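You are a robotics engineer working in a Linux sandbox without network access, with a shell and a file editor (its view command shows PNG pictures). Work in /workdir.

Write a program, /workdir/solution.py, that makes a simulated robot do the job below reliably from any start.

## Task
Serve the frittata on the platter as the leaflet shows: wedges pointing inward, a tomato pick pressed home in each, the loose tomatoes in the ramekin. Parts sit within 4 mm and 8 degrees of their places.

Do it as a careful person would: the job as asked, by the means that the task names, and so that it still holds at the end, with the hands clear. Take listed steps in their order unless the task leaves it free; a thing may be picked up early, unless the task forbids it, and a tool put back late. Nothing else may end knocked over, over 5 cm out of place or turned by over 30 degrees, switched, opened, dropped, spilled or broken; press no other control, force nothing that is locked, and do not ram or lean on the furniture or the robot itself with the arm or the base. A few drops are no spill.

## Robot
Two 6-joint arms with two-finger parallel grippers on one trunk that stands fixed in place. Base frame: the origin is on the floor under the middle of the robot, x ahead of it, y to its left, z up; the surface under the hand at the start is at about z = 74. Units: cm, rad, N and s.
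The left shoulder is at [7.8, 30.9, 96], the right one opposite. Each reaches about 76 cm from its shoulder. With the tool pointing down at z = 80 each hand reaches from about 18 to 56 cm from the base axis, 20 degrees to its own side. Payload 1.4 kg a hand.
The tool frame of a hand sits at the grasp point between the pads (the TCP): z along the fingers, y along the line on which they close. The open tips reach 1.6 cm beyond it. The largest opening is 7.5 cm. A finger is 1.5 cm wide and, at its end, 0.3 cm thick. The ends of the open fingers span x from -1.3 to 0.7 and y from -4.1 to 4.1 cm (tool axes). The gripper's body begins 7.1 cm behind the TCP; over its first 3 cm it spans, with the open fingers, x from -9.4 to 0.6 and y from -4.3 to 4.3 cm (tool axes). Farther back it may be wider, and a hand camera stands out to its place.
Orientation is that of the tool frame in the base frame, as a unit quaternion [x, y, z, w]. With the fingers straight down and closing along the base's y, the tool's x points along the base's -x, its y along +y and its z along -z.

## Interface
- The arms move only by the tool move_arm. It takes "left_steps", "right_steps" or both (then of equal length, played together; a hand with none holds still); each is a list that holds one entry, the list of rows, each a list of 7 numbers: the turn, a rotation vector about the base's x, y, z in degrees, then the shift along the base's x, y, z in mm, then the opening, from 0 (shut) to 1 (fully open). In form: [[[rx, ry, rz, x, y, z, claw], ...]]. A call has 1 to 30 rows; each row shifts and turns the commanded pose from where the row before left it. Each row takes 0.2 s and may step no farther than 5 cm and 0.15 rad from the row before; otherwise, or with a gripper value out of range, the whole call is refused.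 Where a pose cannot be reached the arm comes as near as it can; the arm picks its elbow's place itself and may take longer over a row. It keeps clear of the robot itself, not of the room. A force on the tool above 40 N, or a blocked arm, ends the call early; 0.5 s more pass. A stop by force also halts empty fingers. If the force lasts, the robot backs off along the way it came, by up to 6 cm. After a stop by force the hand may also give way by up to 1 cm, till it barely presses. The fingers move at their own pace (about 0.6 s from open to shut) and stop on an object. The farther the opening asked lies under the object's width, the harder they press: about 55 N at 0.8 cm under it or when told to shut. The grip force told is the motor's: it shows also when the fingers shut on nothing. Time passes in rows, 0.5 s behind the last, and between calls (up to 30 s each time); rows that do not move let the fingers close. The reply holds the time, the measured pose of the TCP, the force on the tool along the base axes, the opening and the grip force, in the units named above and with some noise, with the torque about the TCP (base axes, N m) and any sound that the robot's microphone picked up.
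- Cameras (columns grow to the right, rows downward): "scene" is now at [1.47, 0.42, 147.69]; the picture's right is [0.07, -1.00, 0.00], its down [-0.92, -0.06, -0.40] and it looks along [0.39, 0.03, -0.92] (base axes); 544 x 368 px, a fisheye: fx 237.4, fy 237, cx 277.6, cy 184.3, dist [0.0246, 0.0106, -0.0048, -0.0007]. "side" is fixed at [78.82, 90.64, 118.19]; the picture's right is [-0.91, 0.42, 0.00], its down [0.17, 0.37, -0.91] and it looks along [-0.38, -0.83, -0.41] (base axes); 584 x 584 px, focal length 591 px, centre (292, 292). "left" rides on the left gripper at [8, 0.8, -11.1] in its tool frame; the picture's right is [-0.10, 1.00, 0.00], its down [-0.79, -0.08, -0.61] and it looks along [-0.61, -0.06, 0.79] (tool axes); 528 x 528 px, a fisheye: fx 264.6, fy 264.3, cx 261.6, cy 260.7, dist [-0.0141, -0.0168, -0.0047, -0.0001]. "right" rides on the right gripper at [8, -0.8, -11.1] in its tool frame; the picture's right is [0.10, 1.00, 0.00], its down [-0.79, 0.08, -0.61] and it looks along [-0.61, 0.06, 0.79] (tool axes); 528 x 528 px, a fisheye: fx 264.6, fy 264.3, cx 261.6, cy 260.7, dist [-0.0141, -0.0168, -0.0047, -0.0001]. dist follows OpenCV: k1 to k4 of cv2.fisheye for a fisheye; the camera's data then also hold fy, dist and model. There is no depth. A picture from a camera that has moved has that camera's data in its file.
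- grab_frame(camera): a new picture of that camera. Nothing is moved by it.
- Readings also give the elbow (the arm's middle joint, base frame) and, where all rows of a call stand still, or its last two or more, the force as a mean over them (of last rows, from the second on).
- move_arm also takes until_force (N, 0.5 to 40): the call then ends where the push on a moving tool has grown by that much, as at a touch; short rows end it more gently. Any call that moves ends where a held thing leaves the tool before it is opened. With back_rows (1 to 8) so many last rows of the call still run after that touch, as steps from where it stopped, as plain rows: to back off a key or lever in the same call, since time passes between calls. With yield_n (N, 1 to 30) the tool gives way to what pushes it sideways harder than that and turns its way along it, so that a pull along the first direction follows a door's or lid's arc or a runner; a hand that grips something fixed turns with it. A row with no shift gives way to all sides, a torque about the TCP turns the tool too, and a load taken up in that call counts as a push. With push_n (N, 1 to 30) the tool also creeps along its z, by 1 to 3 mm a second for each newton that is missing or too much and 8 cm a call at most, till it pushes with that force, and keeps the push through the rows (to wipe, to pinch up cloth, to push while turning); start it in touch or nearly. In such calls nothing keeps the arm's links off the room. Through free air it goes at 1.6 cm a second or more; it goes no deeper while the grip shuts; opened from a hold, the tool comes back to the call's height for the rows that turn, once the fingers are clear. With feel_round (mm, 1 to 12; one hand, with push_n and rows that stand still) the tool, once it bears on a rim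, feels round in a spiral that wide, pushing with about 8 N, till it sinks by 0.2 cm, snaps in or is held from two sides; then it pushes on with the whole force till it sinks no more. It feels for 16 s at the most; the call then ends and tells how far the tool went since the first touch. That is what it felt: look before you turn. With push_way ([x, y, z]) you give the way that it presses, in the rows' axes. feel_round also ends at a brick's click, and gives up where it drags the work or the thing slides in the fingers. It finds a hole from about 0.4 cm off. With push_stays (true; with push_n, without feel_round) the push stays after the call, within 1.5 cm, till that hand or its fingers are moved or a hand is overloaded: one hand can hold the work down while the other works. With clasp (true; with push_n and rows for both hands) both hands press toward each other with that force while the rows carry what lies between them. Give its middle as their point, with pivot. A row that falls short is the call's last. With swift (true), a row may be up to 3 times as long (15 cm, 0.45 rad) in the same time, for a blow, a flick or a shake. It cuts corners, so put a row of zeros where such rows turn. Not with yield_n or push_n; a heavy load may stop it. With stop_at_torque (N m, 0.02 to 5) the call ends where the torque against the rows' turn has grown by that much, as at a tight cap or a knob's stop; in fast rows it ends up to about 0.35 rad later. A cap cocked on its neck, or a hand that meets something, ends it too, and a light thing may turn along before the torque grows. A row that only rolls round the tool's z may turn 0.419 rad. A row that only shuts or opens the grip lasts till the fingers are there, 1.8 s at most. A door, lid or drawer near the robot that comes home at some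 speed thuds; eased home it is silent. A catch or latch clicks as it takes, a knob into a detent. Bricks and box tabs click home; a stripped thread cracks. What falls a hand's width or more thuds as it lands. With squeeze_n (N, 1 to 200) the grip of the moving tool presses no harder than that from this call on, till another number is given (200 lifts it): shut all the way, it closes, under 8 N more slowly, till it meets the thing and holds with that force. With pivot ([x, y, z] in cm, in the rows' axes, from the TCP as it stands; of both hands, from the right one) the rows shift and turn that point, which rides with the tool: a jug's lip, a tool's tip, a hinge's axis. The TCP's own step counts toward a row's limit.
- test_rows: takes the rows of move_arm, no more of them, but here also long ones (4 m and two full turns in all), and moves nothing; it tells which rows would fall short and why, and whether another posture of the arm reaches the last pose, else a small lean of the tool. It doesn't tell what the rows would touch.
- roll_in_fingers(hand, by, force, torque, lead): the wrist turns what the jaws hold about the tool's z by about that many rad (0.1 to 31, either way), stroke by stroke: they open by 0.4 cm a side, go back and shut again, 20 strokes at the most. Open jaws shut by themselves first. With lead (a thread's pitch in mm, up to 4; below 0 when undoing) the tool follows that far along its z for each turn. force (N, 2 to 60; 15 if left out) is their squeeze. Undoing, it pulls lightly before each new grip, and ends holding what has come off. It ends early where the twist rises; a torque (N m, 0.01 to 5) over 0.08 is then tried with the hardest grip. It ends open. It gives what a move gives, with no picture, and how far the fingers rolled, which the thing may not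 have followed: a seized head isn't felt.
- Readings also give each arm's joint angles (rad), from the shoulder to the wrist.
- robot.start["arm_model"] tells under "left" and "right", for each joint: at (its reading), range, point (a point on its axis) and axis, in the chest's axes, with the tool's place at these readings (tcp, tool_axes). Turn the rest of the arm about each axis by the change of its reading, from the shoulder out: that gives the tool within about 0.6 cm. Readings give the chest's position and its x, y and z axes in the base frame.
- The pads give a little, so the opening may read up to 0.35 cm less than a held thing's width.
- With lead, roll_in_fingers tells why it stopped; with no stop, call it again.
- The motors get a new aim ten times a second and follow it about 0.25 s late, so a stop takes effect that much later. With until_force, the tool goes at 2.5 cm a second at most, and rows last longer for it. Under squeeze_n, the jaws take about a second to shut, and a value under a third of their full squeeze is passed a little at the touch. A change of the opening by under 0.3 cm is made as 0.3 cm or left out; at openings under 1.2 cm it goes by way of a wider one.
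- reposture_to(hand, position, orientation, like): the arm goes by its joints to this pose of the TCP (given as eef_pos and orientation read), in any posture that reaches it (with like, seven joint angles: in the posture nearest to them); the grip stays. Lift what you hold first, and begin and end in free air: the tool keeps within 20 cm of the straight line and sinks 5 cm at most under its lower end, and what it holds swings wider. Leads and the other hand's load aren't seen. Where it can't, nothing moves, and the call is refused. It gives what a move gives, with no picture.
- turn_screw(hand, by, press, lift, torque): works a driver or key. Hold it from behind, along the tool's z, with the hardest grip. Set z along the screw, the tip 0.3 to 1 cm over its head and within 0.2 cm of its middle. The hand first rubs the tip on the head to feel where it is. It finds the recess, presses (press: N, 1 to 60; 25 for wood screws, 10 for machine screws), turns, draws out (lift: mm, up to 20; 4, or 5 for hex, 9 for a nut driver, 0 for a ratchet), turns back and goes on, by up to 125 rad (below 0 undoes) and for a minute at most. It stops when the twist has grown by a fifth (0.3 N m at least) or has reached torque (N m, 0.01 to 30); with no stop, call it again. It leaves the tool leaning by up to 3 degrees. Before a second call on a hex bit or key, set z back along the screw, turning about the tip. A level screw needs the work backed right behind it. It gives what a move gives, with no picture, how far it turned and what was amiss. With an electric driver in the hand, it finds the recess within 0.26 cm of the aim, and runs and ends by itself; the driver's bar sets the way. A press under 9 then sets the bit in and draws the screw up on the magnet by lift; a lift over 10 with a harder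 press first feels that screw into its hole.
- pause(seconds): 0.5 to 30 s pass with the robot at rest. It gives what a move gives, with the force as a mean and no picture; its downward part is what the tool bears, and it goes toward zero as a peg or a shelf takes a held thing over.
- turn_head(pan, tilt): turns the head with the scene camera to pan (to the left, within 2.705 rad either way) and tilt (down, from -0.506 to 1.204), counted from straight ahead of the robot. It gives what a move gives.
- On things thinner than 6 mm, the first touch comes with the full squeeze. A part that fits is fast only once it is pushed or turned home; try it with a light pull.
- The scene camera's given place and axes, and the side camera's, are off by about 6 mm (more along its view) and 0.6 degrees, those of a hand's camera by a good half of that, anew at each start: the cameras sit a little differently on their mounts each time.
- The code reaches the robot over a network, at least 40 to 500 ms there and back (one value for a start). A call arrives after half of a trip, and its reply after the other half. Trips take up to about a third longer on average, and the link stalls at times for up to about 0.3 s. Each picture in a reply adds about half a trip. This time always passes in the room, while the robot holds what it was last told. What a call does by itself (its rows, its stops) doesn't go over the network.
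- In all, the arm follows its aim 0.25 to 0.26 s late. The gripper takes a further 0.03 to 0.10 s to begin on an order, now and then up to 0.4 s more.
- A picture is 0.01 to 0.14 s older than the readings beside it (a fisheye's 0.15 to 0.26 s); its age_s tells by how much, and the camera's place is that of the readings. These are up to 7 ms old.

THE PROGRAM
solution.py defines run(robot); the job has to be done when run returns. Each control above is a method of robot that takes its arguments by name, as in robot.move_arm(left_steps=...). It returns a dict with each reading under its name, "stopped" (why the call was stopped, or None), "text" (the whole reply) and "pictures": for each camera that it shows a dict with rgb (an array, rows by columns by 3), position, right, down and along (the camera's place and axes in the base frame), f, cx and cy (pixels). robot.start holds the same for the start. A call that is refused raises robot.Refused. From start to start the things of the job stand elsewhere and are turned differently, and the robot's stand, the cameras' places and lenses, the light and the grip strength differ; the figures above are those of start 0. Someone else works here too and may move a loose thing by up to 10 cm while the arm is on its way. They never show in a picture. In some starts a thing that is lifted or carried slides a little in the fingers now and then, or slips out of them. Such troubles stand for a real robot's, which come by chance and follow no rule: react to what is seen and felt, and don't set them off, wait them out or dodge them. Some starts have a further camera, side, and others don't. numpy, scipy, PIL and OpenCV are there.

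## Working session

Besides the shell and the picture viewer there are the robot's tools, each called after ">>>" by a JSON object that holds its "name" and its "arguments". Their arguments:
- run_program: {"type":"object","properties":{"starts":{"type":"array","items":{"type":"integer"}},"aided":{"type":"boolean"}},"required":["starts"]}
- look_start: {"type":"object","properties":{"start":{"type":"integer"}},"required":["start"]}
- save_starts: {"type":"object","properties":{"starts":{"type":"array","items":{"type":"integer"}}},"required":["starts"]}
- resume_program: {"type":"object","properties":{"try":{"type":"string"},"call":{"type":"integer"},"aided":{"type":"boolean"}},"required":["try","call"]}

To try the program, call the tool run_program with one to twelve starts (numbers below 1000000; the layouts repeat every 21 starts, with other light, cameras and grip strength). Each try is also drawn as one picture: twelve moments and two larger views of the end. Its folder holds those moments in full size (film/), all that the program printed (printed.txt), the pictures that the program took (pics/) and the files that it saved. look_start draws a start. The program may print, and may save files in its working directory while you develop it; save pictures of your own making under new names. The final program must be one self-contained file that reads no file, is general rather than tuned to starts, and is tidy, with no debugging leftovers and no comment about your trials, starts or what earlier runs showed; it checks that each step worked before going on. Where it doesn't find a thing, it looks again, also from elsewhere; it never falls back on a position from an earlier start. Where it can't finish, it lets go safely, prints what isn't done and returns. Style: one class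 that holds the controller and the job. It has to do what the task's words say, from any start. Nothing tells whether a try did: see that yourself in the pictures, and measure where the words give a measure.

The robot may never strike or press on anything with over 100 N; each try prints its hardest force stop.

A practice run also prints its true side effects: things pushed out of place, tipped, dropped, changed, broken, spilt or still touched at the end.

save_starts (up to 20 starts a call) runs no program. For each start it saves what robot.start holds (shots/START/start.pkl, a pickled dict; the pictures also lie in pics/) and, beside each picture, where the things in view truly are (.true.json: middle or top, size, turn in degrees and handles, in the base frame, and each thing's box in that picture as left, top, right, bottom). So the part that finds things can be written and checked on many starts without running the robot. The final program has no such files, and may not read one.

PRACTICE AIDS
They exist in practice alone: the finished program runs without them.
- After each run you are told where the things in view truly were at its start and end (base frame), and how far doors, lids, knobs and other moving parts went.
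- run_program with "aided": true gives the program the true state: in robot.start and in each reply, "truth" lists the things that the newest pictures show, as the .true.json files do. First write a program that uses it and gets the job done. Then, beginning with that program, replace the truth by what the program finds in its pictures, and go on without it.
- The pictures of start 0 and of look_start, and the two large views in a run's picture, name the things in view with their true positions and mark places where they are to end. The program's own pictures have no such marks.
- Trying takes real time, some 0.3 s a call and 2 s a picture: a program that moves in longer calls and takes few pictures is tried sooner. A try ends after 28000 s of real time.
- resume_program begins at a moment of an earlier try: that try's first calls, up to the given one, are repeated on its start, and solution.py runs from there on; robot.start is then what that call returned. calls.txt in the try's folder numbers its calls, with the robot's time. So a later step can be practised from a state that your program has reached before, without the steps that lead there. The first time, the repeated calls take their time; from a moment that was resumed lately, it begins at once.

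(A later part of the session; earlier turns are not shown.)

```bash
cd /workdir; cat src/d_plan.py
```

```text
# ---------------------------------------------------------------- planning

HOVER = 4.5
TILTS = deg(np.r_[-45:30:7.5, 30:48:4, 49:60:2])
FLIPS = np.array([0, np.pi])
RIM_GAP = 2.0
CORNERS = 3.85


def strain(arm, q):
    """What speaks against postures for coming near a joint's stop or the end of the reach; infinite beyond it.

    A plan that is made with an empty hand keeps some room for how the grasp turns out.
    """
    room = joint_room(arm, q) + 0.05 * bool(arm.load)
    return np.where(room < 0, np.inf, 12 * np.maximum(0.25 - room, 0) ** 2 + 5 * np.maximum(0.8 - q[..., 2], 0) ** 2)


def crowding(room):
    return np.where(room < 0.05, np.inf, 6 * np.maximum(0.8 - room, 0) ** 2)


def raised(arm, tool, height):
    """The pose from which the hand comes down to this one. A wedge comes tip first, past the ramekin's flaring rim."""
    if not arm.load:
        return backed(tool, height)
    return shifted(tool, height * (UP + 0.3 * (arm.load.kind == "wedge") * rot(tool) @ arm.held[:3, 0]))


def entry_strain(arm, tools):
    above = strain(arm, joint_angles(arm, backed(tools, HOVER)))
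    return strain(arm, joint_angles(arm, tools)) + 0.3 * (np.minimum(above, 10) if arm.load else above)


def entry_room(scene, arm, tools, gaps):
    """The least room around the hand on its way down to these poses; the fingertips alone rule out most of them."""
    gaps = gaps + np.zeros(len(tools))
    room = room_around(scene, hand_points(tools, gaps, HAND[HAND[:, 2] > 0])).min(-1)
    for height in 0, 1, 2.5:
        k = room > -0.1
        room[k] = np.minimum(room[k], clearance(scene, arm, joint_angles(arm, backed(tools[k], height)), gaps[k]) + 0.15 * height)
    return room


def without(scene, *things):
    return Record(things=but(scene.things, *things), field=scene.field, lane=scene.lane)


def cheapest(costs, surcharge):
    """The index and the total of the best choice, where the surcharge is too slow to be reckoned for all."""
    order = np.argsort(costs)[:np.isfinite(costs).sum()]
    best, least = None, np.inf
    for first in range(0, len(order), 200):
        chunk = order[first:first + 200]
        if costs[chunk[0]] >= least - 0.05:
            break
        totals = costs[chunk] + surcharge(chunk)
        if totals.min() < least:
            best, least = chunk[totals.argmin()], totals.min()
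    return best, least


def on_its_side(thing):
    return thing.kind == "wedge" and abs(thing.pose[2, 2]) < 0.6


def tip_angle(held):
    """How far a held pick's tip points from the fingers' way toward the camera."""
    return np.arctan2(-held[..., 0, 2], -held[..., 2, 2])


def pinches_slice(held):
    """Whether fingers that close on a pick's tomato would meet the slice under it first."""
    x, y, z = np.moveaxis(apply(held, ring(1.33, -1.28, 24)), -1, 0)
    front, back = (np.interp(-z, -FINGER[:, 0], FINGER[:, i]) for i in (1, 2))
    return ((np.abs(y) > 1.1) & (z < 1.7) & (x < front + 0.1) & (x > back - 0.1)).any(-1)


def grasps(thing):
    """Poses of the tool that take hold of a thing, its width there, the openings to come with, and what speaks against each."""
    at, banks, shallow = pos(thing.pose), deg(np.arange(-32, 33, 8)), 0
    if thing.kind == "ramekin":
        around, spare, flip, skew, bank, tilt = grid(deg(np.arange(0, 360, 15)), [2.2], FLIPS, deg([-30, -15, 0, 15, 30]), 2 * banks[2:-2], TILTS)
        seats = pose(about(2, around) @ about(0, deg(-15)), at + 3.8 * polar(around + np.pi / 2) + 2.2 * UP)
        widths, costs = 0.4, (skew / 0.3) ** 2 + (bank / 0.25) ** 2
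    elif on_its_side(thing):
        spare, flip, skew, bank, tilt = grid([1.9], FLIPS, deg([-12, 0, 12]), banks[1:-1], TILTS)
        seats = pose(about(2, heading(thing.pose[:3, 2]) + np.pi / 2), apply(thing.pose, [2.1, 0.7 * np.sign(thing.pose[2, 1]), 0]))
        widths, costs = 2.5, (skew / 0.25) ** 2 + (bank / 0.22) ** 2
    elif thing.kind == "wedge":
        # A wedge is safest between its two corners. Its tapered sides may slide out; there the fingers bear with
        # that edge of theirs which is nearest to the wide end.
        along, rise, spare, flip, skew, bank, tilt = grid([0.6, 1.4, 2.3, CORNERS], [0, 0.4], [1.4, 2.3], FLIPS, deg([-10, 0, 10]), banks[1:-1], TILTS)
        edges = apply(placed(tool_rotation(flip, 0 * bank, tilt), PAD, (rise - 0.1)[:, None] * UP), FINGER_EDGES)
        high, low = (np.where(edges[..., 2] < level, edges[..., 0], -9).max(1) for level in (1.1, 0.1))
        bearing = np.where(along < CORNERS, high, np.mean(edges[..., 0], 1, where=edges[..., 2] < 1.1))
        seats = thing.pose @ pose(np.eye(3), np.c_[along - bearing, 0 * along, rise - 0.1])
        widths = 2.85 + 0.56 * along
        costs = (skew / 0.2) ** 2 + (bank / 0.22) ** 2 + rise + (along < CORNERS) * (2 + (along - 1.4) ** 2 + 2 * (high - low) ** 2)
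    elif thing.kind == "tomato":
        rise, shallow, spare, flip, skew, bank, tilt = grid([0, 0.2, 0.35], [0, 1], [0.8, 1.6], FLIPS, deg(np.arange(-90, 90, 10)), banks, TILTS)
        seats, widths, costs = pose(np.eye(3), at + rise[:, None] * UP), 2.3, (bank / 0.4) ** 2 + (rise / 0.25) ** 2
    else:
        # A pick is taken by its tomato or else by its slice. On the thin stick the fingers would land with their full squeeze.
        spot, rise, spare, flip, skew, bank, tilt = grid(range(5), [0, 0.25], [0.9, 1.7], FLIPS, deg(np.arange(-40, 41, 10)), banks, TILTS)
        along, shallow, widths, costs = np.array([[0, 0, 2.3, 0], [0.3, 0, 2.3, 0.3], [0.2, 1, 2.3, 4], [-1.55, 0, 2.62, 3], [-1.55, 1, 2.62, 5]])[spot].T
        skew *= 1 + thing.pose[2, 2] ** 2
        seats = pose(about(2, heading(thing.pose[:3, 2])), at + np.outer(along, thing.pose[:3, 2]) + rise[:, None] * UP)
        costs = costs + (bank / 0.4) ** 2
    tools = seats @ placed(tool_rotation(flip + skew, bank, tilt), PAD + np.outer(shallow, FINGERTIP - PAD), np.zeros(3))
    if thing.kind == "pick":
        lift = np.maximum(TABLE + 0.03 - hand_points(tools, widths + spare, HAND[HAND[:, 2] > 1.5])[..., 2].min(1), 0)
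        tools, rise = shifted(tools, np.outer(lift, UP)), rise + lift
        held = inverse(tools) @ thing.pose
        costs += (held[:, 1, 2] / 0.25) ** 2 + np.where(rise < 0.55, (rise / 0.25) ** 2, np.inf) + 2 * (along >= 0) * pinches_slice(held)
    return Record(tools=tools, widths=widths + 0 * spare, gaps=widths + spare, costs=costs + 3 * shallow + 0.5 * (tilt - 0.25) ** 2)


def has_shifted(thing, before):
    """Whether a thing lies so differently that a grasp does not fit any more; a pick's lean does not matter."""
    tilt = 5 * (thing.kind != "pick")
    return norm(twist_to(before, thing.pose) * [tilt, tilt, 5, 1, 1, 1]) > 1.2


def plan_grasp(scene, arm, thing, places=None, limit=np.inf):
    """The best grasp from which the thing can go to one of the places; with none given, a pick is to be pivoted."""
    options = grasps(thing)
    costs = options.costs + entry_strain(arm, options.tools)
    able = costs < limit
    tools, gaps, costs = options.tools[able], options.gaps[able], costs[able]
    holds, ends = inverse(thing.pose) @ tools, tools.copy()
    if places:
        onward = np.full(len(tools), np.inf)
        for frame, cost in zip(places.frames, places.costs):
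            totals = cost + strain(arm, joint_angles(arm, frame @ holds))
            ends[totals < onward], onward = frame @ holds[totals < onward], np.minimum(onward, totals)
        costs = costs + onward
    elif thing.kind == "pick":
        held = inverse(holds)
        costs[(tip_angle(held) < deg(40)) | (np.abs(held[:, 1, 2]) > 0.3) | (norm(pos(held) - PAD) > 0.45)] = np.inf

    def surcharge(k):
        extra = crowding(entry_room(scene, arm, tools[k], gaps[k]))
        if places and places.firm:
            free = np.isfinite(extra)
            extra[free] += crowding(entry_room(without(scene, thing), arm, ends[k[free]], gaps[k[free]]) + 0.1)
        return extra

    best, cost = cheapest(np.where(costs < limit, costs, np.inf), surcharge)
    return None if cost >= limit else Record(arm=arm, thing=thing, tool=tools[best], gap=gaps[best], width=options.widths[able][best], cost=cost)


def choice(frames, costs=0.0, firm=True):
    """Places to which a thing may go; if they are not firm, there are more of their kind."""
    return Record(frames=frames, costs=costs + np.zeros(len(frames)), firm=firm)


def plan_release(scene, arm, places):
    """The best of the places for what the hand holds, and how wide to open there."""
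    place, spare = grid(np.arange(len(places.frames)), [1.8, 1.2, 0.7])
    tools = places.frames[place] @ inverse(arm.held)
    costs = places.costs[place] + entry_strain(arm, tools) + 0.5 * (1.8 - spare) ** 2
    costs += 0.7 * np.abs(joint_angles(arm, shifted(tools, HOVER * UP)) - arm.reading).max(1)
    best, cost = cheapest(costs, lambda k: crowding(entry_room(scene, arm, tools[k], arm.gap + spare[k]) + 0.1))
    return None if best is None else Record(frame=places.frames[place[best]], gap=arm.gap + spare[best], cost=cost)


def on_platter(platter, angle, radius, height):
    return platter.pose @ pose(about(2, angle), radius * polar(angle) + height * UP)


def slots(platter):
    return on_platter(platter, (np.arange(6) + 0.5) * SECTOR, WEDGE_PLACE, FLOOR + 1.3)


def nearest_slot(platter, wedge):
    return min(slots(platter), key=lambda slot: norm(pos(slot) - pos(wedge.pose)))


def ramekin_places(platter):
    return choice(on_platter(platter, deg(np.arange(0.0, 360, 10)), 0, FLOOR))


def tomato_places(arm, platter, ramekin, tomatoes):
    """Places in the ramekin beside the tomatoes there: the leaflet's square, from the far side, and as low as can be."""
    angle, drop = grid(deg(np.arange(0, 360, 15)), [0.1, 0.5, 0.9, 1.3, 1.8])
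    spots = pos(ramekin.pose) + 1.75 * polar(angle + heading(platter.pose[:3, 0])) + (1.58 + drop[:, None]) * UP
    costs = 0.6 * drop ** 2 + 2 * np.sin(2 * angle) ** 2 - 0.15 * (norm(spots[:, :2] - arm.base[:2]) - norm(pos(ramekin.pose)[:2] - arm.base[:2]))
    for tomato in tomatoes:
        away = spots - pos(tomato.pose)
        costs += np.where(norm(away) < 2.4, np.inf, 4 * np.maximum(2.5 - norm(away[:, :2]), 0) ** 2)
    spot, yaw, bank, tilt = grid(np.flatnonzero(np.isfinite(costs)), deg(np.arange(-60, 61, 20)), deg([-15, 0, 15]), deg(np.arange(10, 46, 7)))
    rotations = tool_rotation(heading(pos(ramekin.pose) - arm.base) + yaw, bank, tilt)
    return choice(pose(rotations @ rot(arm.held), spots[spot]), costs[spot] + bank ** 2)


def levelled(thing):
    """The rotation nearest to the thing's in which it lies at rest."""
    axis = thing.pose[:3, 2]
    if thing.kind == "pick":
        return turn_between(axis, polar(heading(axis)) - 0.08 * UP) @ rot(thing.pose)
    if on_its_side(thing):
        faces = SHAPES["wedge"][0].planes[:, :3] @ rot(thing.pose).T
        return turn_between(faces[faces[:, 2].argmin()], -UP) @ rot(thing.pose)
    return turn_between(axis, UP * np.sign(axis[2])) @ rot(thing.pose)


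def topples(thing):
    """Whether a thing that is let go in this pose falls over."""
    return thing.kind in ("wedge", "pick") and norm(twist_to(thing.pose, pose(levelled(thing), pos(thing.pose)))) > deg(16)


def ways_to_lie(thing):
    """The rotations in which a thing may be laid down, and what speaks against each.

    A wedge on its side is best leant so far that it falls flat, once the face with its hole is known.
    """
    level = levelled(thing)
    if on_its_side(thing) and thing.hole_seen:
        leant = turn(np.outer(deg([62, 54]), np.cross(level[:, 2], UP))) @ level
        return np.array([*leant, level, rot(thing.pose)]), np.array([0, 1, 8, 14])
    return np.array([level, rot(thing.pose)]), np.array([0, 8])


def spare_places(scene, arm, user, thing, count=3):
    """Free places on the table where an arm can lay a thing so that it is handy for the arm that is to use it."""
    x, y = grid(np.arange(25, 68, 2.0), np.arange(-50, 53, 2.0))
    spots, scene, size = np.c_[x, y, TABLE + 0 * x], without(scene, thing), norm(corners(thing)).max()
    low, high = (room_around(scene, spots[:, None] + np.vstack([ring(0, z, 1), ring(size / 2, z, 8), ring(size, z, 16)])).min(1) for z in (0.6, 2.5))
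    costs = np.where(low < 0.9, 400, 0.5 * (5.1 - high) ** 2) + 0.02 * norm(spots - pos(thing.pose)) + 2 * (x < 26)
    for base, weight in (arm.base, 0.3), (user.base, 1.5):
        costs += weight * (np.maximum(np.abs(norm(spots[:, :2] - base[:2]) - 38) - 4, 0) / 4) ** 2
    costs += np.interp(norm(spots[:, None] - scene.lane).min(1) - RIM - size, [1.6, 2, 3.5, 5.5], [200, 4, 1, 0])
    best = np.argsort(costs)[:min(4 * count, max((costs < 400).sum(), 1)):4]
    ways, drawbacks = ways_to_lie(thing)
    spot, yaw, way = grid(best, deg(np.arange(0, 360, 15)), range(len(ways)))
    rotations = about(2, yaw) @ ways[way]
    frames = pose(rotations, spots[spot] + (0.03 - (rotations[:, 2] @ corners(thing).T).min(1))[:, None] * UP)
    # A wedge that lies crosswise can be taken from either end; a pick is best taken from beyond its tip.
    outward = heading(spots[spot] - user.base)
    off = {"wedge": wrap(heading(rotations[:, :, 0]) + np.pi / 2 - outward, np.pi),
           "pick": wrap(heading(rotations[:, :, 2]) - outward)}.get(thing.kind, 0)
    return choice(frames, costs[spot] - costs[best[0]] + 2 * off ** 2 + drawbacks[way], firm=False)


def plan_shove(scene, arm, wedge):
    """A push with the shut fingertips that swings the tip of a wedge round to where it can be taken."""
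    level = placed(about(2, heading(wedge.pose[:3, 0])), [-2.6, 0, 0], apply(wedge.pose, [-2.6, 0, 0]))
    yaw, bank, tilt = grid(heading(pos(wedge.pose) - arm.base) + deg(np.arange(-90, 91, 15)), deg([-30, -15, 0, 15, 30]), TILTS)
    plans = []
    for side, sweep, rise in itertools.product((1, -1), (1.5, 3), (0, 0.6)):
        start, end = apply(level, [[-2.6, 2.6 * side, rise], [-2.6, -sweep * side, rise]])
        after = level @ placed(about(2, side * np.arctan((sweep + 1) / 5.3)), [2.7, 0, 0], [2.7, 0, 0])
        starts, ends = (placed(tool_rotation(yaw, bank, tilt), FINGERTIP, point) for point in (start, end))
        off = wrap(heading(after[:3, 0]) - heading(pos(after) - arm.base), np.pi)
        costs = entry_strain(arm, starts) + entry_strain(arm, ends) + bank ** 2 + 0.5 * tilt ** 2 + 2 * off ** 2
        costs += 0.3 * (norm(pos(after) - arm.base) - norm(pos(wedge.pose) - arm.base))
        costs += 3 * max(1.5 - room_around(without(scene, wedge), apply(after, corners(wedge)).clip([0, -99, TABLE + 2])).min(), 0)
        best, cost = cheapest(costs, lambda k: crowding(entry_room(scene, arm, starts[k], 0.0))
                              + crowding(entry_room(without(scene, wedge), arm, ends[k], 0.0)))
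        if best is not None:
            plans.append(Record(start=starts[best], end=ends[best], after=after, cost=cost))
    return min(plans, key=lambda plan: plan.cost, default=None)


def workplace(scene, arms, platter):
    """A place for the platter at which both arms reach all over it."""
    spots = np.stack(grid(np.arange(41.5, 50, 0.5), platter.pose[1, 3] + np.arange(-3, 3.1, 0.5), [TABLE]), -1)
    fixed = without(scene, platter, *(thing for thing in scene.things if thing.kind not in FIXTURES))
    room = room_around(fixed, spots[:, None] + ring(RIM, 1, 48)).min(1)
    costs = 8 * np.maximum(2 - room, 0) ** 2 + 0.02 * sum(norm(spots - arm.base) ** 2 for arm in arms)
    return spots[costs.argmin()]


def plan_slide(scene, arm, platter, way):
    """The best pinch on the rim with which a hand can draw the platter along a way, or else push it."""
    behind, off, flip, lean, tilt = grid(FLIPS, deg(np.arange(-12, 13, 3)), FLIPS, deg([0, 10, 20, 30]), deg(np.arange(-40, 41, 10)))
    around = heading(way) + behind + off
    seats = pose(about(2, around - np.pi / 2) @ about(0, -lean), pos(platter.pose) + 14.12 * polar(around) + 1.03 * UP)
    tools = seats @ placed(tool_rotation(flip, 0 * flip, tilt), FINGERTIP, np.zeros(3))
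    costs = entry_strain(arm, tools) + entry_strain(arm, shifted(tools, way)) + 3 * (lean - 0.45) ** 2 + tilt ** 2 + 20 * off ** 2 + behind
    around_it = without(scene, platter, *(thing for thing in scene.things if rides(platter, thing)))
    best, cost = cheapest(costs, lambda k: crowding(0.15 + np.minimum(entry_room(scene, arm, tools[k], RIM_GAP),
                                                                      entry_room(around_it, arm, shifted(tools[k], way), RIM_GAP))))
    return None if best is None else Record(arm=arm, tool=tools[best], cost=cost)


PEG = np.array([0.1, 0.0, 0.7])
PEG_RADIUS = 3.1
# A pick is turned in the fingers until its tip leans by this much from their way.
TIP_ANGLE = deg(41)


def peg_poses(tool, held, rotation, angles, backs=0.0):
    """Poses of the helping hand whose shut fingertips lie across the stick of a held pick at these angles, or so far short of it."""
    angles, backs = np.broadcast_arrays(np.atleast_1d(angles), backs)
    offsets = PEG_RADIUS * np.stack([np.sin(angles), np.full(len(angles), -held[1, 2]), np.cos(angles)], -1)
    return placed(rotation, PEG + np.outer(backs, UP), apply(tool, pos(held) + offsets))


def plan_pivot(scene, arm, helper):
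    """Where the two hands meet to turn a pick: the holding hand's pose and the helping hand's rotation."""
    spots = np.stack(grid(np.arange(34, 45, 2), np.arange(-16, 1, 2), TABLE + np.arange(10, 20)), -1)
    yaw = heading(spots - helper.base)
    tools = placed(tool_rotation(yaw + np.pi / 2, 0 * yaw, deg(10) + 0 * yaw), PAD, spots)
    rotations = about(2, yaw) @ about(1, deg(-65)) @ about(2, -np.pi / 2) @ DOWNWARD
    pegs = joint_angles(helper, np.array([peg_poses(tool, arm.held, rotation, deg([150, 90, 30])) for tool, rotation in zip(tools, rotations)]))
    q = joint_angles(arm, tools)
    costs = strain(arm, q) + strain(helper, pegs).max(1) + 0.15 * spots[:, 2] + 0.004 * norm(spots[:, :2] - [41, -6]) ** 2
    swept = PAD + np.vstack([ring(4, 0, 12)[:, [0, 2, 1]]])
    best, _ = cheapest(costs, lambda k: crowding(np.minimum(clearance(scene, arm, q[k], arm.gap, swept),
                                                            clearance(scene, helper, pegs[k], 0.0).min(1)) - 1.5))
    if best is None:
        raise RuntimeError("no room to turn the pick")
    return tools[best], rotations[best]


def pick_places(wedge, held):
    """Poses of a held pick that stands pressed home in a wedge."""
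    upright = turn_between(held[:3, 2], UP) @ rot(held)
    return choice(pose(about(2, deg(np.arange(0, 360, 6))) @ upright, apply(wedge.pose, PICK_SEAT)))


def off_midline(thing, held):
    """How far the middle of a held thing, where the pads touch it, lies to one side of the tool's axis."""
    axis = {"wedge": held[:3, 0], "pick": held[:3, 2]}.get(thing.kind, np.zeros(3))
    return held[1, 3] + axis[1] * (axis @ (PAD - pos(held)))


def centred(arm, thing, held):
    """The pose of a thing in the hand, kept near the middle between the fingers, where good pictures have shown that to be."""
    aside = off_midline(thing, held) - np.median(arm.midlines)
    return held if thing.kind == "ramekin" else shifted(held, [0, np.clip(aside, -0.08, 0.08) - aside, 0])


def load_points(arm):
    """The corners of what the hand holds, in the tool's frame."""
    if arm.load:
        return apply(arm.held, np.vstack([part.points[::1 + len(part.points) // 20] for part in arm.load.parts]))
    return None


def detours(arm, start, goal):
    """Lists of postures that end at the goal: the direct way first, then higher ones and ones nearer to the robot."""
    def lifted(q, up, back):
        return joint_angles(arm, shifted(tool_pose(arm, q), up * UP - back * polar(q[0])))

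    yield [goal]
    for up, back in ((3, 0), (6, 0), (6, 6), (12, 4), (16, 14)):
        yield [lifted((start + goal) / 2, up, back), goal]
        yield [lifted(start, up, back), lifted(goal, up, back), goal]
        yield [lifted(start, up, back), lifted((start + goal) / 2, up + 3, back + 8), lifted(goal, up, back), goal]


def postures(start, stations):
    return np.vstack([np.linspace(a, b, int(3 + np.abs(b - a).max() / 0.03)) for a, b in zip([start, *stations], stations)])


def plan_way(scene, arm, start, goal, gap):
    """Postures that lead to the goal clear of everything: the first of the usual ways that does, or the best one bent at random."""
    load, random = load_points(arm), np.random.default_rng()
    needed = min(1.5, clearance(scene, arm, np.array([start, goal]), gap, load).min() - 0.15)
    room = min(-0.15, joint_room(arm, np.array([start, goal])).min() - 0.02)

    def lack(stations):
        path = postures(start, stations)
        return np.maximum(needed - clearance(scene, arm, path, gap, load), 0) + 10 * np.maximum(room - joint_room(arm, path), 0)

    ways = []
    for stations in detours(arm, start, goal):
        ways.append((lack(stations).sum(), stations))
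        if ways[-1][0] == 0:
            return stations
    least, best = min((way for way in ways if len(way[1]) == 4), key=lambda way: way[0])
    for _ in range(400):
        bend = random.normal(0, random.choice([0.05, 0.15]), (4, 6)) * random.integers(0, 2, (4, 1)) * [[1], [1], [1], [0]]
        least, best = min((least, best), (lack(best + bend).sum(), best + bend), key=lambda way: way[0])
        if least == 0:
            break
    if lack(best).max() > max(needed - 0.7, 0.1):
        raise RuntimeError("no free way for the %s arm" % arm.name)
    return best


def viewpoint(scene, arm, point, earlier=(), wanted=UP, distances=(6, 10)):
    """A posture from which the hand's camera looks at a point, from another side than the earlier views did."""
    yaw, bank, tilt, aside, ahead = grid(heading(point - arm.base) + deg(np.arange(-100, 101, 20)), deg([-30, -15, 0, 15, 30]),
                                         deg(np.arange(-30, 46, 15)), [2.5, 7], distances)
    tools = placed(tool_rotation(yaw, bank, tilt), np.c_[aside, 0 * aside, ahead], point)
    q, sights = joint_angles(arm, tools), unit(pos(tools @ arm.seat) - point)
    costs = 4 * (1 - sights @ wanted) + 0.3 * np.abs(q - arm.reading).max(1) + 0.05 * ahead + strain(arm, q)
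    costs[pos(tools)[:, 2] - point[2] < 0.6 * distances[0]] = np.inf
    for view in earlier:
        costs += 3 * np.exp(-(norm(sights - unit(pos(view.eye) - point)) / 0.45) ** 2)
    best, _ = cheapest(costs, lambda k: crowding(clearance(scene, arm, q[k], FULL_GAP, load_points(arm)) - 1.2))
    if best is None:
        raise RuntimeError("no place to look from")
    return q[best]


def in_place(things, platter, thing, tolerance):
    """Whether a thing is where the leaflet shows it."""
    served = [other for other in things if other.home]
    if thing.kind == "tomato":
        spots = [apply(inverse(other.pose), pos(thing.pose)) for other in served if other.kind == "ramekin"]
        return any(norm(spot[:2]) < 2.8 and spot[2] < 2.6 for spot in spots)
    if thing.kind == "pick":
        return False
    # The ramekin is centred by its ring as soon as it stands on the floor.
    places, tolerance = (slots(platter), tolerance) if thing.kind == "wedge" else (ramekin_places(platter).frames, 0.45)
    errors = np.array([twist_to(place, thing.pose) for place in places])
    return bool(((norm(errors[:, 3:5]) < tolerance) & (np.abs(errors[:, 5]) < 0.4) & (norm(errors[:, :3]) < deg(6))).any())


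def rides(platter, thing):
    return thing is not platter and norm(apply(inverse(platter.pose) @ thing.pose, corners(thing))[:, :2]).max() < RIM


def rim_gap(thing, places):
    """How near the platter's rim comes to a thing if the platter is at these places."""
    return norm((apply(thing.pose, corners(thing))[:, None] - places)[..., :2]).min() - RIM


def in_the_way(thing, lane):
    return rim_gap(thing, lane[-1]) < 1.2 or rim_gap(thing, lane) < min(rim_gap(thing, lane[0]) - 1, 0.5)
```

```bash
cd /workdir; cat src/e_motion.py src/f_look.py
```

```text
# ---------------------------------------------------------------- the controller and the job

HOME = {"left": pose(DOWNWARD, [28, 37, 97]), "right": pose(DOWNWARD, [28, -33, 97])}
# Postures of the survey: the TCP's place, then yaw, bank and tilt in degrees.
SURVEY = {
    "right": [(33, -33, 100, 15, -10, 35), (40, -9, 90, 15, 40, 45), (44, 2, 89, -25, -5, 40), (33, -22, 88, -40, 0, 0),
              (57, -27, 89, 0, -10, 30), (59, -31, 89, 5, -5, 20), (55, -11, 88, 75, 10, 40), (33, 1, 89, 70, -10, 15),
              (48, -33, 91, 70, -10, -25), (48, -22, 87, 110, 0, -20), (33, -34, 88, 50, -10, -15)],
    "left": [(37, 46, 92, 10, 5, 10), (42, 8, 88, 0, -15, 45), (42, 9, 89, 65, 0, -20), (38, 18, 87, 40, 0, -25),
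             (57, 20, 90, -20, -35, 30), (54, 40, 98, 0, -5, 25), (49, 42, 93, -25, -20, 30), (30, 46, 92, 0, -30, 35),
             (41, 22, 89, -75, 40, 45), (54, 40, 90, -80, 15, -25), (48, -1, 95, -90, 20, 10)],
}
ORDER = ("ramekin", "tomato", "wedge", "pick")
PATIENCE = 14
MOST_STEPS = 120
GENTLY, SNUGLY, FIRMLY, NO_LIMIT = 3, 14, 21, 200
# An order to close farther than this counts as one to shut, with the full squeeze.
LEAST_GAP = 0.17


def survey_poses(arm):
    return [pose(tool_rotation(*deg(row[3:])), row[:3]) for row in SURVEY[arm.name]]


class FrittataServer:
    """Drives both arms and does the job. A step that goes wrong raises RuntimeError and is tried anew."""

    def __init__(self, robot):
        self.robot, self.reply = robot, robot.start
        self.left, self.right = self.arms = [read_arm(robot.start, hand) for hand in HANDS]
        for arm in self.arms:
            arm.command = read_angles(arm, self.read_pose(arm))
            arm.seat = inverse(self.read_pose(arm)) @ camera_pose(robot.start["pictures"][arm.name])
            arm.rival = arm_spheres(self.other(arm), joint_angles(self.other(arm), HOME[self.other(arm).name]))
            arm.midlines = [0.0]
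            arm.way, arm.claw, arm.load, arm.held, arm.grip = np.zeros(6), 1.0, None, None, 0.0
            arm.lag, arm.lag_doubt = np.r_[LAG_MEAN.ravel(), np.zeros(6)], np.diag(np.r_[LAG_SPREAD ** 2, np.diag(OFFSET_DOUBT)])
        self.take(robot.start)
        self.scene = Record(things=[], field=distance_field(unknown_heights()), lane=None)
        self.platter, self.lost = None, []
        self.troubled, self.checked, self.failures, self.searches = False, False, Counter(), Counter()

    # ------------------------------------------------------------ readings and commands

    def read_pose(self, arm):
        return pose(Rotation.from_quat(self.reply[arm.name + "_orientation"]).as_matrix(), self.reply[arm.name + "_eef_pos"])

    def take(self, reply):
        self.reply = reply
        for arm in self.arms:
            arm.reading = read_angles(arm, self.read_pose(arm))
            arm.gap, arm.squeeze = reply[arm.name + "_finger_gap"], reply[arm.name + "_gripper_force"]

    def other(self, arm):
        return self.right if arm is self.left else self.left

    def send(self, arms, commands, **options):
        """Plays a list of commanded joint angles for each arm; tells whether all of it ran."""
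        paths = [np.clip([arm.command, *path], np.maximum(arm.low, [-9, -9, 0.05, -9, -9, -9]) + 0.005,
                         arm.high - 0.005) for arm, path in zip(arms, commands)]
        coarse, times = [tool_pose(arm, path) for arm, path in zip(arms, paths)], [0]
        for i in range(len(paths[0]) - 1):
            twists = np.array([twist_to(poses[i], poses[i + 1]) for poses in coarse])
            count = int(max(norm(twists[:, :3]).max() / 0.125, norm(twists[:, 3:]).max() / 4)) + 1
            times += list(i + np.arange(1, count + 1) / count)
        paths = [np.stack([np.interp(times, np.arange(len(path)), joint) for joint in path.T], -1) for path in paths]
        for first in range(0, len(times) - 1, 30):
            rows = {}
            for arm, path in zip(arms, paths):
                poses = tool_pose(arm, np.vstack([arm.command, path[first + 1:first + 31]]))
                rows[arm.name + "_steps"] = [[np.r_[np.degrees(step[:3]), 10 * step[3:], arm.claw].tolist()
                                              for step in map(twist_to, poses, poses[1:])]]
            self.take(self.robot.move_arm(**rows, **options))
            short = re.search(r"out of reach.*?row (\d+)", self.reply["text"])
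            for arm, path in zip(arms, paths):
                arm.command = path[first:first + 31][int(short[1]) if short else -1]
                arm.lag_doubt[24:, 24:] += OFFSET_DOUBT * bool(short)
            if self.reply["stopped"]:
                self.take_stop()
            if self.reply["stopped"] or short:
                return False
        return True

    def take_stop(self):
        """After a stop the robot counts its rows from where the hands are."""
        for arm in self.arms:
            arm.command, arm.lag[24:] = arm.reading, 0
            arm.lag_doubt[24:], arm.lag_doubt[:, 24:] = 0, 0
            arm.lag_doubt[24:, 24:] = OFFSET_DOUBT
            if arm.load and "(%s hand): the held thing left" % arm.name in self.reply["stopped"]:
                self.lose_load(arm)

    def follow(self, arms, paths, touching=False, **options):
        """Leads the arms through true joint angles, with commands that allow for their flaws and their friction.

        At the end the joints are eased, or else the next jolt would make them slip on.
        """
        commands, ways = [], []
        for arm, path in zip(arms, paths):
            at, way, steps = true_angles(arm), np.zeros(6), []
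            for goal in path:
                moving = (np.abs(goal - at) > 0.002) | (way * (goal - at) > 0)
                way, at = np.where(moving, np.sign(goal - at), way), np.where(moving, goal, at)
                reading, flank = at, np.where(way, way, arm.way)
                for _ in range(2):
                    reading = reading + at - true_angles(arm, reading, flank)
                steps.append(command_for(arm, reading, np.where(way, way, REST_DRIVE * flank)))
            commands.append(steps + steps[-1:] * 3 + [command_for(arm, reading, REST_DRIVE * flank)])
            ways.append(way)
        arrived = self.send(arms, commands, **options)
        for arm, way, steps in zip(arms, ways, commands):
            arm.way = np.where(way, way, arm.way)
            if arrived and not touching and way.any():
                self.learn_lag(arm, steps[-2], way)
        if not arrived:
            raise RuntimeError(self.reply["stopped"] or "a pose was out of reach")

    @staticmethod
    def learn_lag(arm, command, way):
        """A Kalman step on how far the joints that moved trail their command."""
        terms = lag_terms(arm, arm.reading, way)[way != 0]
        surprise = (command - arm.reading)[way != 0] * 1e3 - terms @ arm.lag
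        arm.lag_doubt[24:, 24:] += np.diag([0.02] * 3 + [0.3] * 3)
        spread = terms @ arm.lag_doubt @ terms.T + 6 * np.eye(len(terms))
        if surprise @ np.linalg.solve(spread, surprise) > 60:
            # In a small step the hand has met something; in a large one the commanded pose is not what it was taken for.
            if not way.all():
                return
            arm.lag_doubt[24:, 24:] += np.diag([20] * 3 + [50] * 3) ** 2
            spread = terms @ arm.lag_doubt @ terms.T + 6 * np.eye(len(terms))
        gain = arm.lag_doubt @ terms.T @ np.linalg.inv(spread)
        arm.lag += gain @ surprise
        arm.lag_doubt -= gain @ terms @ arm.lag_doubt

    def fingers(self, arm, gap, squeeze=NO_LIMIT):
        arm.claw = min(gap / FULL_GAP, 1.0)
        for _ in range(1 if gap else 2):
            self.send([arm], [[arm.command]], squeeze_n=squeeze)

    def close_on(self, arm, width):
        """Closes the fingers by position until they press lightly; tells whether they did so near this width.

        A mere limit on the squeeze can be passed at the touch, by enough to dent food.
        """
        margin, step = 0.2 + 0.2 * width, arm.gap - width + 0.03
        for _ in range(4):
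            # The fingers go by whole millimetres, and by three more if that leaves them short of the order.
            self.fingers(arm, max(arm.gap - round(step, 1) + 0.02, LEAST_GAP))
            if arm.squeeze > 1.1 or arm.gap < width - margin:
                break
            step = 0.3
        return arm.squeeze > 1.1 and abs(arm.gap - width) < margin

    def relax(self, arms):
        """Takes the push out of arms that were sent farther than they got."""
        self.send(arms, [[command_for(arm, arm.reading, REST_DRIVE * arm.way)] * 2 for arm in arms])

    # ------------------------------------------------------------ moves

    def swing(self, arm, *stations):
        """Goes through postures by the joints. What a picture told of the hand's own place holds only nearby."""
        if np.abs(stations[-1] - arm.reading).max() > 0.4:
            arm.slack = np.zeros(6)
        path, pace = [true_angles(arm)], 0.06 if arm.load else 0.09
        for station in stations:
            start = path[-1]
            path += [start + t * (station - start) for t in eased(int(4 + np.abs(station - start).max() / pace))]
        self.follow([arm], [path[1:]])

    def line(self, arm, goal, pace=1.2, **options):
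        """Leads the tool straight to a pose."""
        start = true_pose(arm)
        twist = twist_to(start, goal)
        count = int(max(6, 2 + norm(twist[3:]) / pace, 2 + norm(twist[:3]) / 0.06))
        self.follow([arm], [joint_angles(arm, np.array([nudged(start, t * twist) for t in eased(count)]))], **options)

    def settle(self, arm, goal, tolerance=0.12, point=PAD, tries=4, **options):
        """Brings a point of the tool to where it is in this pose, with less heed to its height."""
        for _ in range(tries):
            q = true_angles(arm)
            lack = norm((apply(goal, point) - apply(tool_pose(arm, q), point)) * [1, 1, 0.5])
            step = trim(arm, q, goal, point)
            if lack < tolerance or not step.any():
                return
            if lack > 0.6:
                self.line(arm, goal, **options)
            else:
                self.follow([arm], [q + np.outer(eased(6), step)], **options)

    def descend(self, arm, goal, height=1.6):
        self.settle(arm, backed(goal, height), 0.2, tries=2)
        self.settle(arm, goal)

    def rise(self, arm):
        self.line(arm, raised(arm, true_pose(arm), HOVER), touching=True)

    def hover(self, arm, goal):
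        self.travel(arm, joint_angles(arm, raised(arm, goal, HOVER)))

    def travel(self, arm, goal, meeting=False):
        """Goes to a posture by a way that keeps clear of everything; the other arm makes way."""
        start, other = true_angles(arm), self.other(arm)
        stations = plan_way(self.scene, arm, start, goal, arm.gap if arm.load else arm.claw * FULL_GAP)
        between = apart(arm_spheres(arm, postures(start, stations)), arm_spheres(other, true_angles(other)))
        if not meeting and (between.min() < min(7, between[0] - 0.5) or between[-1] < 10):
            self.park(other)
        self.swing(arm, *stations)

    def park(self, arm):
        if norm(pos(true_pose(arm)) - pos(HOME[arm.name])) > 3:
            self.travel(arm, joint_angles(arm, HOME[arm.name]), meeting=True)

    # ------------------------------------------------------------ looking

    def all(self, *kinds, home=None):
        return [thing for thing in self.scene.things if thing.kind in kinds and home in (None, thing.home)]

    def look(self, arm):
        view = make_view(self.robot.grab_frame(camera=arm.name)["pictures"][arm.name], arm, self.other(arm))
        arm.reading = view.reading
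        return view

    def survey(self):
        """Looks over the whole table, finds the things, maps all else and calibrates the arms."""
        views, things = [], self.scene.things
        for arm in self.arms:
            if things:
                self.park(arm)
            self.swing(arm, joint_angles(arm, HOME[arm.name]))
        for shift in (0, 3, -3)[:1 if things else 3]:
            for arm in self.arms:
                for tool in survey_poses(arm):
                    self.swing(arm, joint_angles(arm, shifted(tool, [-abs(shift), shift, abs(shift)])))
                    views.append(self.look(arm))
                self.swing(arm, joint_angles(arm, HOME[arm.name]))
                arm.table = table_colour([view for view in views if view.arm is arm])
            things[:] = still_there(views, things)
            make_out(views, things, self.arms)
            if not any(missing(things, kind) for kind in COUNTS):
                break
        for arm in self.arms:
            arm.flaw_mean, arm.flaw_hold = arm.flaws, 1e6 * np.diag(FLAW_SPREAD ** -2)
        if not self.all("platter"):
            raise RuntimeError("the platter was not found")
        self.platter, self.lost = self.all("platter")[0], []
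        align_ribs(views, self.platter, but(things, self.platter))
        self.scene.field = distance_field(map_heights(views, things))
        return views

    def lose(self, thing):
        self.scene.things = but(self.scene.things, thing)
        self.lost.append(thing)

    def lose_load(self, arm):
        arm.load.pose = true_pose(arm) @ arm.held
        self.lost.append(arm.load)
        arm.load = None

    def seek(self, thing):
        """Looks for a lost thing around its last place, and then over the whole table."""
        point, views = np.r_[thing.pose[:2, 3], TABLE + 1], []
        arm = min(self.arms, key=lambda arm: norm(point - arm.base))
        area = (norm(MAP - point) < 25) & (self.scene.field[..., 0] > 0)
        for count in range(5 if thing.kind != "platter" else 0):
            self.travel(arm, viewpoint(self.scene, arm, point, views, distances=(8, 12) if count < 3 else (14, 18)))
            views.append(self.look(arm))
            if count in (2, 4):
                for found in find_things(views, self.scene.things, area):
                    found.tries = thing.tries
                    self.scene.things.append(found)
                if not missing(self.scene.things, thing.kind):
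                    return
        self.survey()

    def move_platter(self, frame):
        for thing in [thing for thing in self.scene.things if rides(self.platter, thing)]:
            thing.pose = frame @ inverse(self.platter.pose) @ thing.pose
        self.platter.pose = frame

    def observe(self, arm, focus=(), loose=(), reach=30, felt=False):
        """Takes a picture where the hand is, and fits what it holds, the things in focus and the hand's own place to it."""
        view = self.look(arm)
        if arm.load:
            arm.load.pose = view.tool @ arm.held
        self.refit([view], focus, loose, [arm.load] if arm.load else [], reach, felt)
        arm.slack = view.slack
        if arm.load:
            self.refit_load(arm, view)
        return view

    def refit_load(self, arm, view):
        """Fits what the hand holds anew, since it may have slid in the fingers."""
        load = arm.load
        load.pose = view.tool @ arm.held
        pin_depth(tie(load, 0.08, 0.08, 0.15, 0.15), view)
        if load.kind == "pick":
            # Its outline tells too little of its lean toward the camera.
            load.hold[:3, :3] += np.outer(view.tool[:3, 1], view.tool[:3, 1]) / 0.004 ** 2
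        adjust([view], [load], (6, 3, 1.5), self.scene.things, reach=16)
        share = load.shown / len(outline(load.parts[0], UP * 99)[0])
        if share > 0.4 and load.match > 0.6:
            arm.held = inverse(view.tool) @ load.pose
            if share > 0.52 and load.kind != "ramekin":
                arm.midlines.append(off_midline(load, arm.held))
        arm.held = centred(arm, load, arm.held)
        load.pose = view.tool @ arm.held

    def refit(self, views, focus=(), loose=(), others=(), reach=30, felt=False):
        """Fits the things in focus anew, of which the loose ones may be a little off; those around them are landmarks.

        A thing in focus that is not found counts as lost, unless the fingers have just felt it.
        """
        things, leeway = self.scene.things, 0.03 * len(views) ** 2
        near = [thing for thing in things if among(thing, focus) or any(
            norm(pos(thing.pose) - pos(view.tool)) < 14 + 1.5 * thing.parts[0].size for view in views)]
        before = [thing.pose for thing in near]

        def tied(thing):
            hold_still(thing, among(thing, loose), leeway)
            return pin_depth(thing, views[0]) if felt and among(thing, focus) and thing.kind == "wedge" else thing

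        for thing in loose:
            adjust(views, [tied(thing)], (5, 2.5), [*others, *but(things, thing)], reach)
        adjust(views, [tied(thing) for thing in near], (4, 2, 1.2), [*others, *but(things, *near)],
               arms=[arm for arm in self.arms if any(view.arm is arm for view in views)])
        kept = focus if len(views) > 1 else loose
        if among(self.platter, kept):
            align_ribs(views, self.platter, [*others, *but(things, self.platter)])
        after, gone = [thing.pose for thing in near], [thing for thing in focus if vanished(thing, things) and not felt]
        for thing, frame in zip(near, before):
            thing.pose = frame
        for thing in gone:
            if reach < 30 or not among(thing, loose):
                return self.refit(views, focus, [*but(loose, thing), thing], others)
            self.lose(thing)
            raise RuntimeError("the %s is not where it was" % thing.kind)
        for thing, frame in sorted(zip(near, after), key=lambda pair: pair[0] is not self.platter):
            if among(thing, kept) and among(thing, focus) and clearly_seen(thing):
                if thing is self.platter:
                    self.move_platter(frame)
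                thing.pose = frame

    def inspect(self, arm, thing, count=2):
        """Looks down on a thing from several sides and fits it anew; on the platter also all that is served there."""
        views = []
        for _ in range(count):
            self.travel(arm, viewpoint(self.scene, arm, pos(thing.pose), views))
            views.append(self.look(arm))
        served = [self.platter, *self.all("ramekin", "wedge", home=True)]
        self.refit(views, [thing, *served] if rim_gap(thing, pos(self.platter.pose)) < 0 else [thing], [thing])
        if thing.kind == "wedge" and thing.match < 0.78:
            # Its tip may have come to rest on something.
            tipped = thing.pose @ placed(about(1, deg([22, 10])), HEEL, HEEL)
            rival = fitted(views, "wedge", tipped, but(self.scene.things, thing))
            if rival.match > thing.match + 0.1:
                thing.pose, thing.match = rival.pose, rival.match
        if not clearly_seen(thing):
            self.lose(thing)
            raise RuntimeError("the %s is not seen clearly" % thing.kind)
        thing.inspected = True

    def sight_pick(self, arm):
        """Fits the pick in a hand to the pictures of both hands, at whatever angle it is."""
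        views, rivals = [self.look(arm), self.look(self.other(arm))], []
        for angle in tip_angle(arm.held), *deg([25, 45, 65, 90, 115]):
            remount(views)
            pick = make_thing("pick", views[0].tool @ pose(about(1, angle - tip_angle(arm.held)) @ rot(arm.held), pos(arm.held)))
            adjust(views, [tie(pick, 0.3, 0.3, 0.3, 0.3)], (5, 3, 1.5, 1.2), reach=10, arms=self.arms)
            rivals.append(Record(score=pick.shown * pick.match, held=inverse(views[0].tool) @ pick.pose, slack=views[1].slack))
        best = max(rivals, key=lambda rival: rival.score)
        if best.score < 20:
            raise RuntimeError("the pick is not seen in the hand")
        arm.held, self.other(arm).slack = best.held, best.slack
```

```bash
cd /workdir; cat src/g_handle.py
```

```text
    # ------------------------------------------------------------ handling things

    def take_up(self, grasp):
        """Looks at the thing from above its grasp, goes down, grips it and lifts it; tells whether it did.

        A flat look tells too little of the distance, so for such a grasp the thing is inspected first and planned for anew.
        """
        arm, thing, planned = grasp.arm, grasp.thing, grasp.thing.pose
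        if not thing.inspected and unit(pos(backed(grasp.tool, HOVER) @ arm.seat) - pos(planned))[2] < 0.6:
            self.inspect(arm, thing)
            return False
        arm.claw, thing.tries = grasp.gap / FULL_GAP, thing.tries + 1
        self.hover(arm, grasp.tool)
        self.observe(arm, [thing], [] if thing.inspected else [thing])
        if has_shifted(thing, planned):
            self.inspect(arm, thing)
            raise RuntimeError("the %s has shifted" % thing.kind)
        if not self.grip(grasp, shifted(grasp.tool, pos(thing.pose) - pos(planned))):
            self.fingers(arm, grasp.gap)
            self.rise(arm)
            self.lose(thing)
            raise RuntimeError("the grip on the %s failed" % thing.kind)
        self.observe(arm, [thing], [thing], 12, felt=True)
        arm.load, arm.held, arm.grip = thing, centred(arm, thing, inverse(true_pose(arm)) @ thing.pose), arm.gap
        self.scene.things, thing.origin, thing.home, thing.inspected = but(self.scene.things, thing), thing.pose, False, False
        self.rise(arm)
        return True

    def grip(self, grasp, tool):
        """Goes down to this pose, or onto the table if that is just below, and closes the fingers; tells whether they hold the thing."""
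        arm, squeeze = grasp.arm, {"wedge": SNUGLY, "ramekin": FIRMLY}.get(grasp.thing.kind)
        self.descend(arm, tool)
        if hand_points(tool, grasp.gap)[:, 2].min() < TABLE + 0.2:
            self.line(arm, shifted(tool, -0.4 * UP), touching=True)
        if norm(pos(true_pose(arm)) - pos(tool)) > 0.7 or not self.close_on(arm, grasp.width):
            return False
        least = 0.9 * arm.gap - 0.15
        if squeeze:
            # Under a limit on the squeeze, the fingers keep up the grip even if the thing shifts in them.
            self.fingers(arm, 0, squeeze)
        return arm.gap > least

    def choose_release(self, arm, places):
        arm.load.pose = true_pose(arm) @ arm.held
        release = plan_release(self.scene, arm, places())
        if release is None:
            raise RuntimeError("the %s cannot be set down as it is held" % arm.load.kind)
        return release

    def set_down(self, arm, places, focus=()):
        """Sets what the hand holds on the best of the places, which a function lists, and looks where it came to lie."""
        thing = arm.load
        for _ in range(3):
            release = self.choose_release(arm, places)
            if norm(twist_to(true_pose(arm), raised(arm, release.frame @ inverse(arm.held), HOVER)) * [6, 6, 6, 1, 1, 1]) < 2:
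                break
            self.hover(arm, release.frame @ inverse(arm.held))
            self.observe(arm, focus)
        local = inverse(self.platter.pose) @ release.frame

        def goal(height):
            return raised(arm, self.platter.pose @ local @ inverse(arm.held), height)

        self.line(arm, goal(1.5))
        if focus:
            self.observe(arm, focus)
        self.settle(arm, goal(0.6), 0.15, pos(arm.held), 2)
        self.line(arm, goal(-0.1), touching=True)
        self.settle(arm, goal(-0.1), 0.15, pos(arm.held), 3, touching=True)
        self.let_go(arm, release.gap)
        thing.pose = self.platter.pose @ local
        thing.pose = shifted(thing.pose, -fall(thing) * UP)
        if topples(thing):
            self.lose(thing)
        elif among(self.platter, focus):
            self.inspect(arm, thing)
        else:
            self.observe(arm, [*focus, thing], [thing], 12)

    def let_go(self, arm, gap):
        arm.load.pose = true_pose(arm) @ arm.held
        self.scene.things.append(arm.load)
        arm.load = None
        self.fingers(arm, gap)
        self.rise(arm)

    def lay_aside(self, arm, user):
        """Lays what the hand holds where it is handy for the arm that is to use it and no lost thing can be, or else where it was."""
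        arm.load.pose, arm.load.tries = true_pose(arm) @ arm.held, arm.load.tries - 1
        spare = spare_places(self.scene, arm, user, arm.load, 30)
        for thing in self.lost:
            spare.costs += 200 * (norm(pos(spare.frames) - pos(thing.pose)) < thing.parts[0].size + 15)
        frames, costs = np.vstack([spare.frames, [arm.load.origin]]), np.r_[spare.costs, 150]
        self.set_down(arm, lambda: choice(np.vstack([frames, shifted(frames, 0.5 * UP)]), np.r_[costs, costs + 10]))

    def shove(self, arm, wedge, push):
        arm.claw = 0.0
        self.hover(arm, push.start)
        self.observe(arm, [wedge], [wedge])
        self.descend(arm, push.start)
        self.line(arm, push.end, 0.4, touching=True)
        self.line(arm, shifted(true_pose(arm), 0.8 * unit(pos(push.start) - pos(push.end)) + 0.5 * UP), touching=True)
        self.rise(arm)
        wedge.pose = push.after
        self.lose(wedge)

    def slide_platter(self, goal):
        """Pinches the rim and draws the platter to a place."""
        way, planned = (goal - pos(self.platter.pose)) * [1, 1, 0], pos(self.platter.pose)
        pinches = [pinch for pinch in (plan_slide(self.scene, arm, self.platter, way) for arm in self.arms) if pinch]
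        if not pinches:
            raise RuntimeError("the platter's rim cannot be reached")
        pinch = min(pinches, key=lambda pinch: pinch.cost)
        arm, pinch.arm.claw = pinch.arm, RIM_GAP / FULL_GAP
        self.hover(arm, pinch.tool)
        self.observe(arm, [self.platter], [self.platter])
        if norm(pos(self.platter.pose) - planned) > 1:
            raise RuntimeError("the platter has shifted")
        self.descend(arm, shifted(pinch.tool, pos(self.platter.pose) - planned - 0.15 * UP))
        self.fingers(arm, 0, 30)
        start, frame, gone = true_pose(arm), self.platter.pose, 0.0
        try:
            for _ in range(int(norm(way) / 2.5) + 4):
                # Steps are added to the command, so that the soft joints keep the load that they have taken up.
                step = joint_angles(arm, shifted(start, min(gone + 2.5, norm(way)) * unit(way) - 0.2 * UP)) - true_angles(arm)
                if not 0.15 < arm.gap < 1.4 or not self.send([arm], [arm.command + np.outer(steady(10), step)]):
                    raise RuntimeError("the hand is not on the rim")
                gone = (apply(true_pose(arm), FINGERTIP) - apply(start, FINGERTIP)) @ unit(way)
                self.move_platter(shifted(frame, gone * unit(way)))
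                if gone > norm(way) - 0.4:
                    break
        finally:
            self.relax([arm])
            self.fingers(arm, RIM_GAP)
            self.rise(arm)
            self.observe(arm, [self.platter], [self.platter])

    def pivot(self, arm):
        """While one hand holds a pick lightly by its tomato, a fingertip of the other swings its stick downward."""
        helper = self.other(arm)
        tool, rotation = plan_pivot(self.scene, arm, helper)
        self.park(helper)
        self.travel(arm, joint_angles(arm, tool))

        def pegs(angles, backs):
            return joint_angles(helper, peg_poses(true_pose(arm), arm.held, rotation, angles, backs))

        helper.claw, aim = 0.0, TIP_ANGLE
        self.travel(helper, pegs(tip_angle(arm.held) + deg(30), 7)[0], meeting=True)
        self.sight_pick(arm)
        for _ in range(3):
            side = np.sign(tip_angle(arm.held) - TIP_ANGLE)
            first, last = tip_angle(arm.held) + side * deg(32), aim + side * deg(6)
            self.swing(helper, pegs(first, 2.5)[0])
            self.follow([helper], [np.vstack([pegs(first, [1.6, 0.8, 0.2]), pegs(first + eased(16) * (last - first), 0)])], touching=True)
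            self.follow([helper], [pegs(last + side * deg(14), [0, 0, 1, 2.5, 4.5, 6, 7])], touching=True)
            self.fingers(arm, 0, FIRMLY)
            self.sight_pick(arm)
            if abs(tip_angle(arm.held) - TIP_ANGLE) < deg(10):
                return self.park(helper)
            aim -= np.clip(tip_angle(arm.held) - TIP_ANGLE, -0.25, 0.25)
            self.fingers(arm, 0, GENTLY)
        raise RuntimeError("the pick does not turn in the fingers")

    def press_home(self, arm):
        """Pushes down at the tip of the held pick, harder and harder, until it is heard to snap in.

        The joints give way as far as the push loads them. The robot may stop the hand for that, but the push has acted by then.
        """
        rest, give = arm.command, jacobian(arm, arm.reading, apply(arm.held, PICK_TIP))[:3].T @ -UP / STIFFNESS
        for force in range(5, 36, 5):
            self.send([arm], [arm.command + np.outer([0.25, 0.5, 0.75, 1, 1, 1], rest + force * give - arm.command)])
            snapped = "snap" in self.reply["text"]
            if snapped or not arm.load:
                break
        self.relax([arm])
        if not snapped:
            raise RuntimeError("the pick did not go home")

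    def enter_hole(self, arm, wedge):
        """Lowers the tip of the held pick into the hole.

        Where it stalls, it is tried a little nearer and farther. The hole's funnel draws the wedge toward
        a tip that is off, which tells where to aim.
        """
        def goal(height):
            upright = turn_between(rot(true_pose(arm)) @ arm.held[:3, 2], UP) @ rot(true_pose(arm))
            return placed(upright, pos(arm.held), apply(wedge.pose, PICK_SEAT) + height * UP + aim + offset * polar(heading(upright[:, 2])))

        aim = np.zeros(3)
        for offset in (0, -0.2, 0.3, -0.5, 0.6, -0.2, 0.2):
            hole = apply(wedge.pose, HOLE)
            self.line(arm, goal(2.8), touching=True)
            self.observe(arm, [wedge], [wedge])
            aim = np.clip(aim + bool(offset) * (hole - apply(wedge.pose, HOLE)) * [1, 1, 0], -0.4, 0.4)
            self.settle(arm, goal(2.5), 0.1, apply(arm.held, PICK_TIP))
            self.line(arm, goal(0.7), 0.4, touching=True)
            if apply(true_pose(arm), pos(arm.held))[2] < apply(wedge.pose, PICK_SEAT)[2] + 1.3:
                return self.line(arm, goal(-0.1), touching=True)
            self.line(arm, shifted(true_pose(arm), 1.5 * UP), touching=True)
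        raise RuntimeError("the pick missed the hole")

    def pierce(self, arm, wedge):
        """Leads the held pick into the hole of a wedge and presses it home."""
        release = self.choose_release(arm, lambda: pick_places(wedge, arm.held))
        self.hover(arm, shifted(release.frame @ inverse(arm.held), 1.5 * UP))
        self.observe(arm, [wedge], [wedge])
        self.enter_hole(arm, wedge)
        self.press_home(arm)
        wedge.pose = shifted(wedge.pose, (apply(true_pose(arm), pos(arm.held)) - apply(wedge.pose, PICK_SEAT)) * [1, 1, 0])
        arm.load, wedge.parts, wedge.home = None, PIERCED_WEDGE, False
        self.true_up(arm, wedge)
        self.fingers(arm, release.gap)
        self.rise(arm)
        self.inspect(arm, wedge)

    def true_up(self, arm, wedge):
        """Drags a wedge to the middle of its slot by its pick, which the hand holds."""
        for _ in range(2):
            self.observe(arm, [wedge], [wedge], 12, felt=True)
            slot, held = nearest_slot(self.platter, wedge), inverse(true_pose(arm)) @ wedge.pose
            lack = twist_to(wedge.pose, slot) * [0, 0, 1, 1, 1, 0]
            if norm(lack * [0, 0, 2, 1, 1, 0]) < 0.18:
                return
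            self.settle(arm, shifted(nudged(wedge.pose, lack), -0.15 * UP) @ inverse(held), 0.1, pos(held), 2, touching=True)
            wedge.pose = nudged(wedge.pose, twist_to(wedge.pose, true_pose(arm) @ held) * [0, 0, 1, 1, 1, 0])
```

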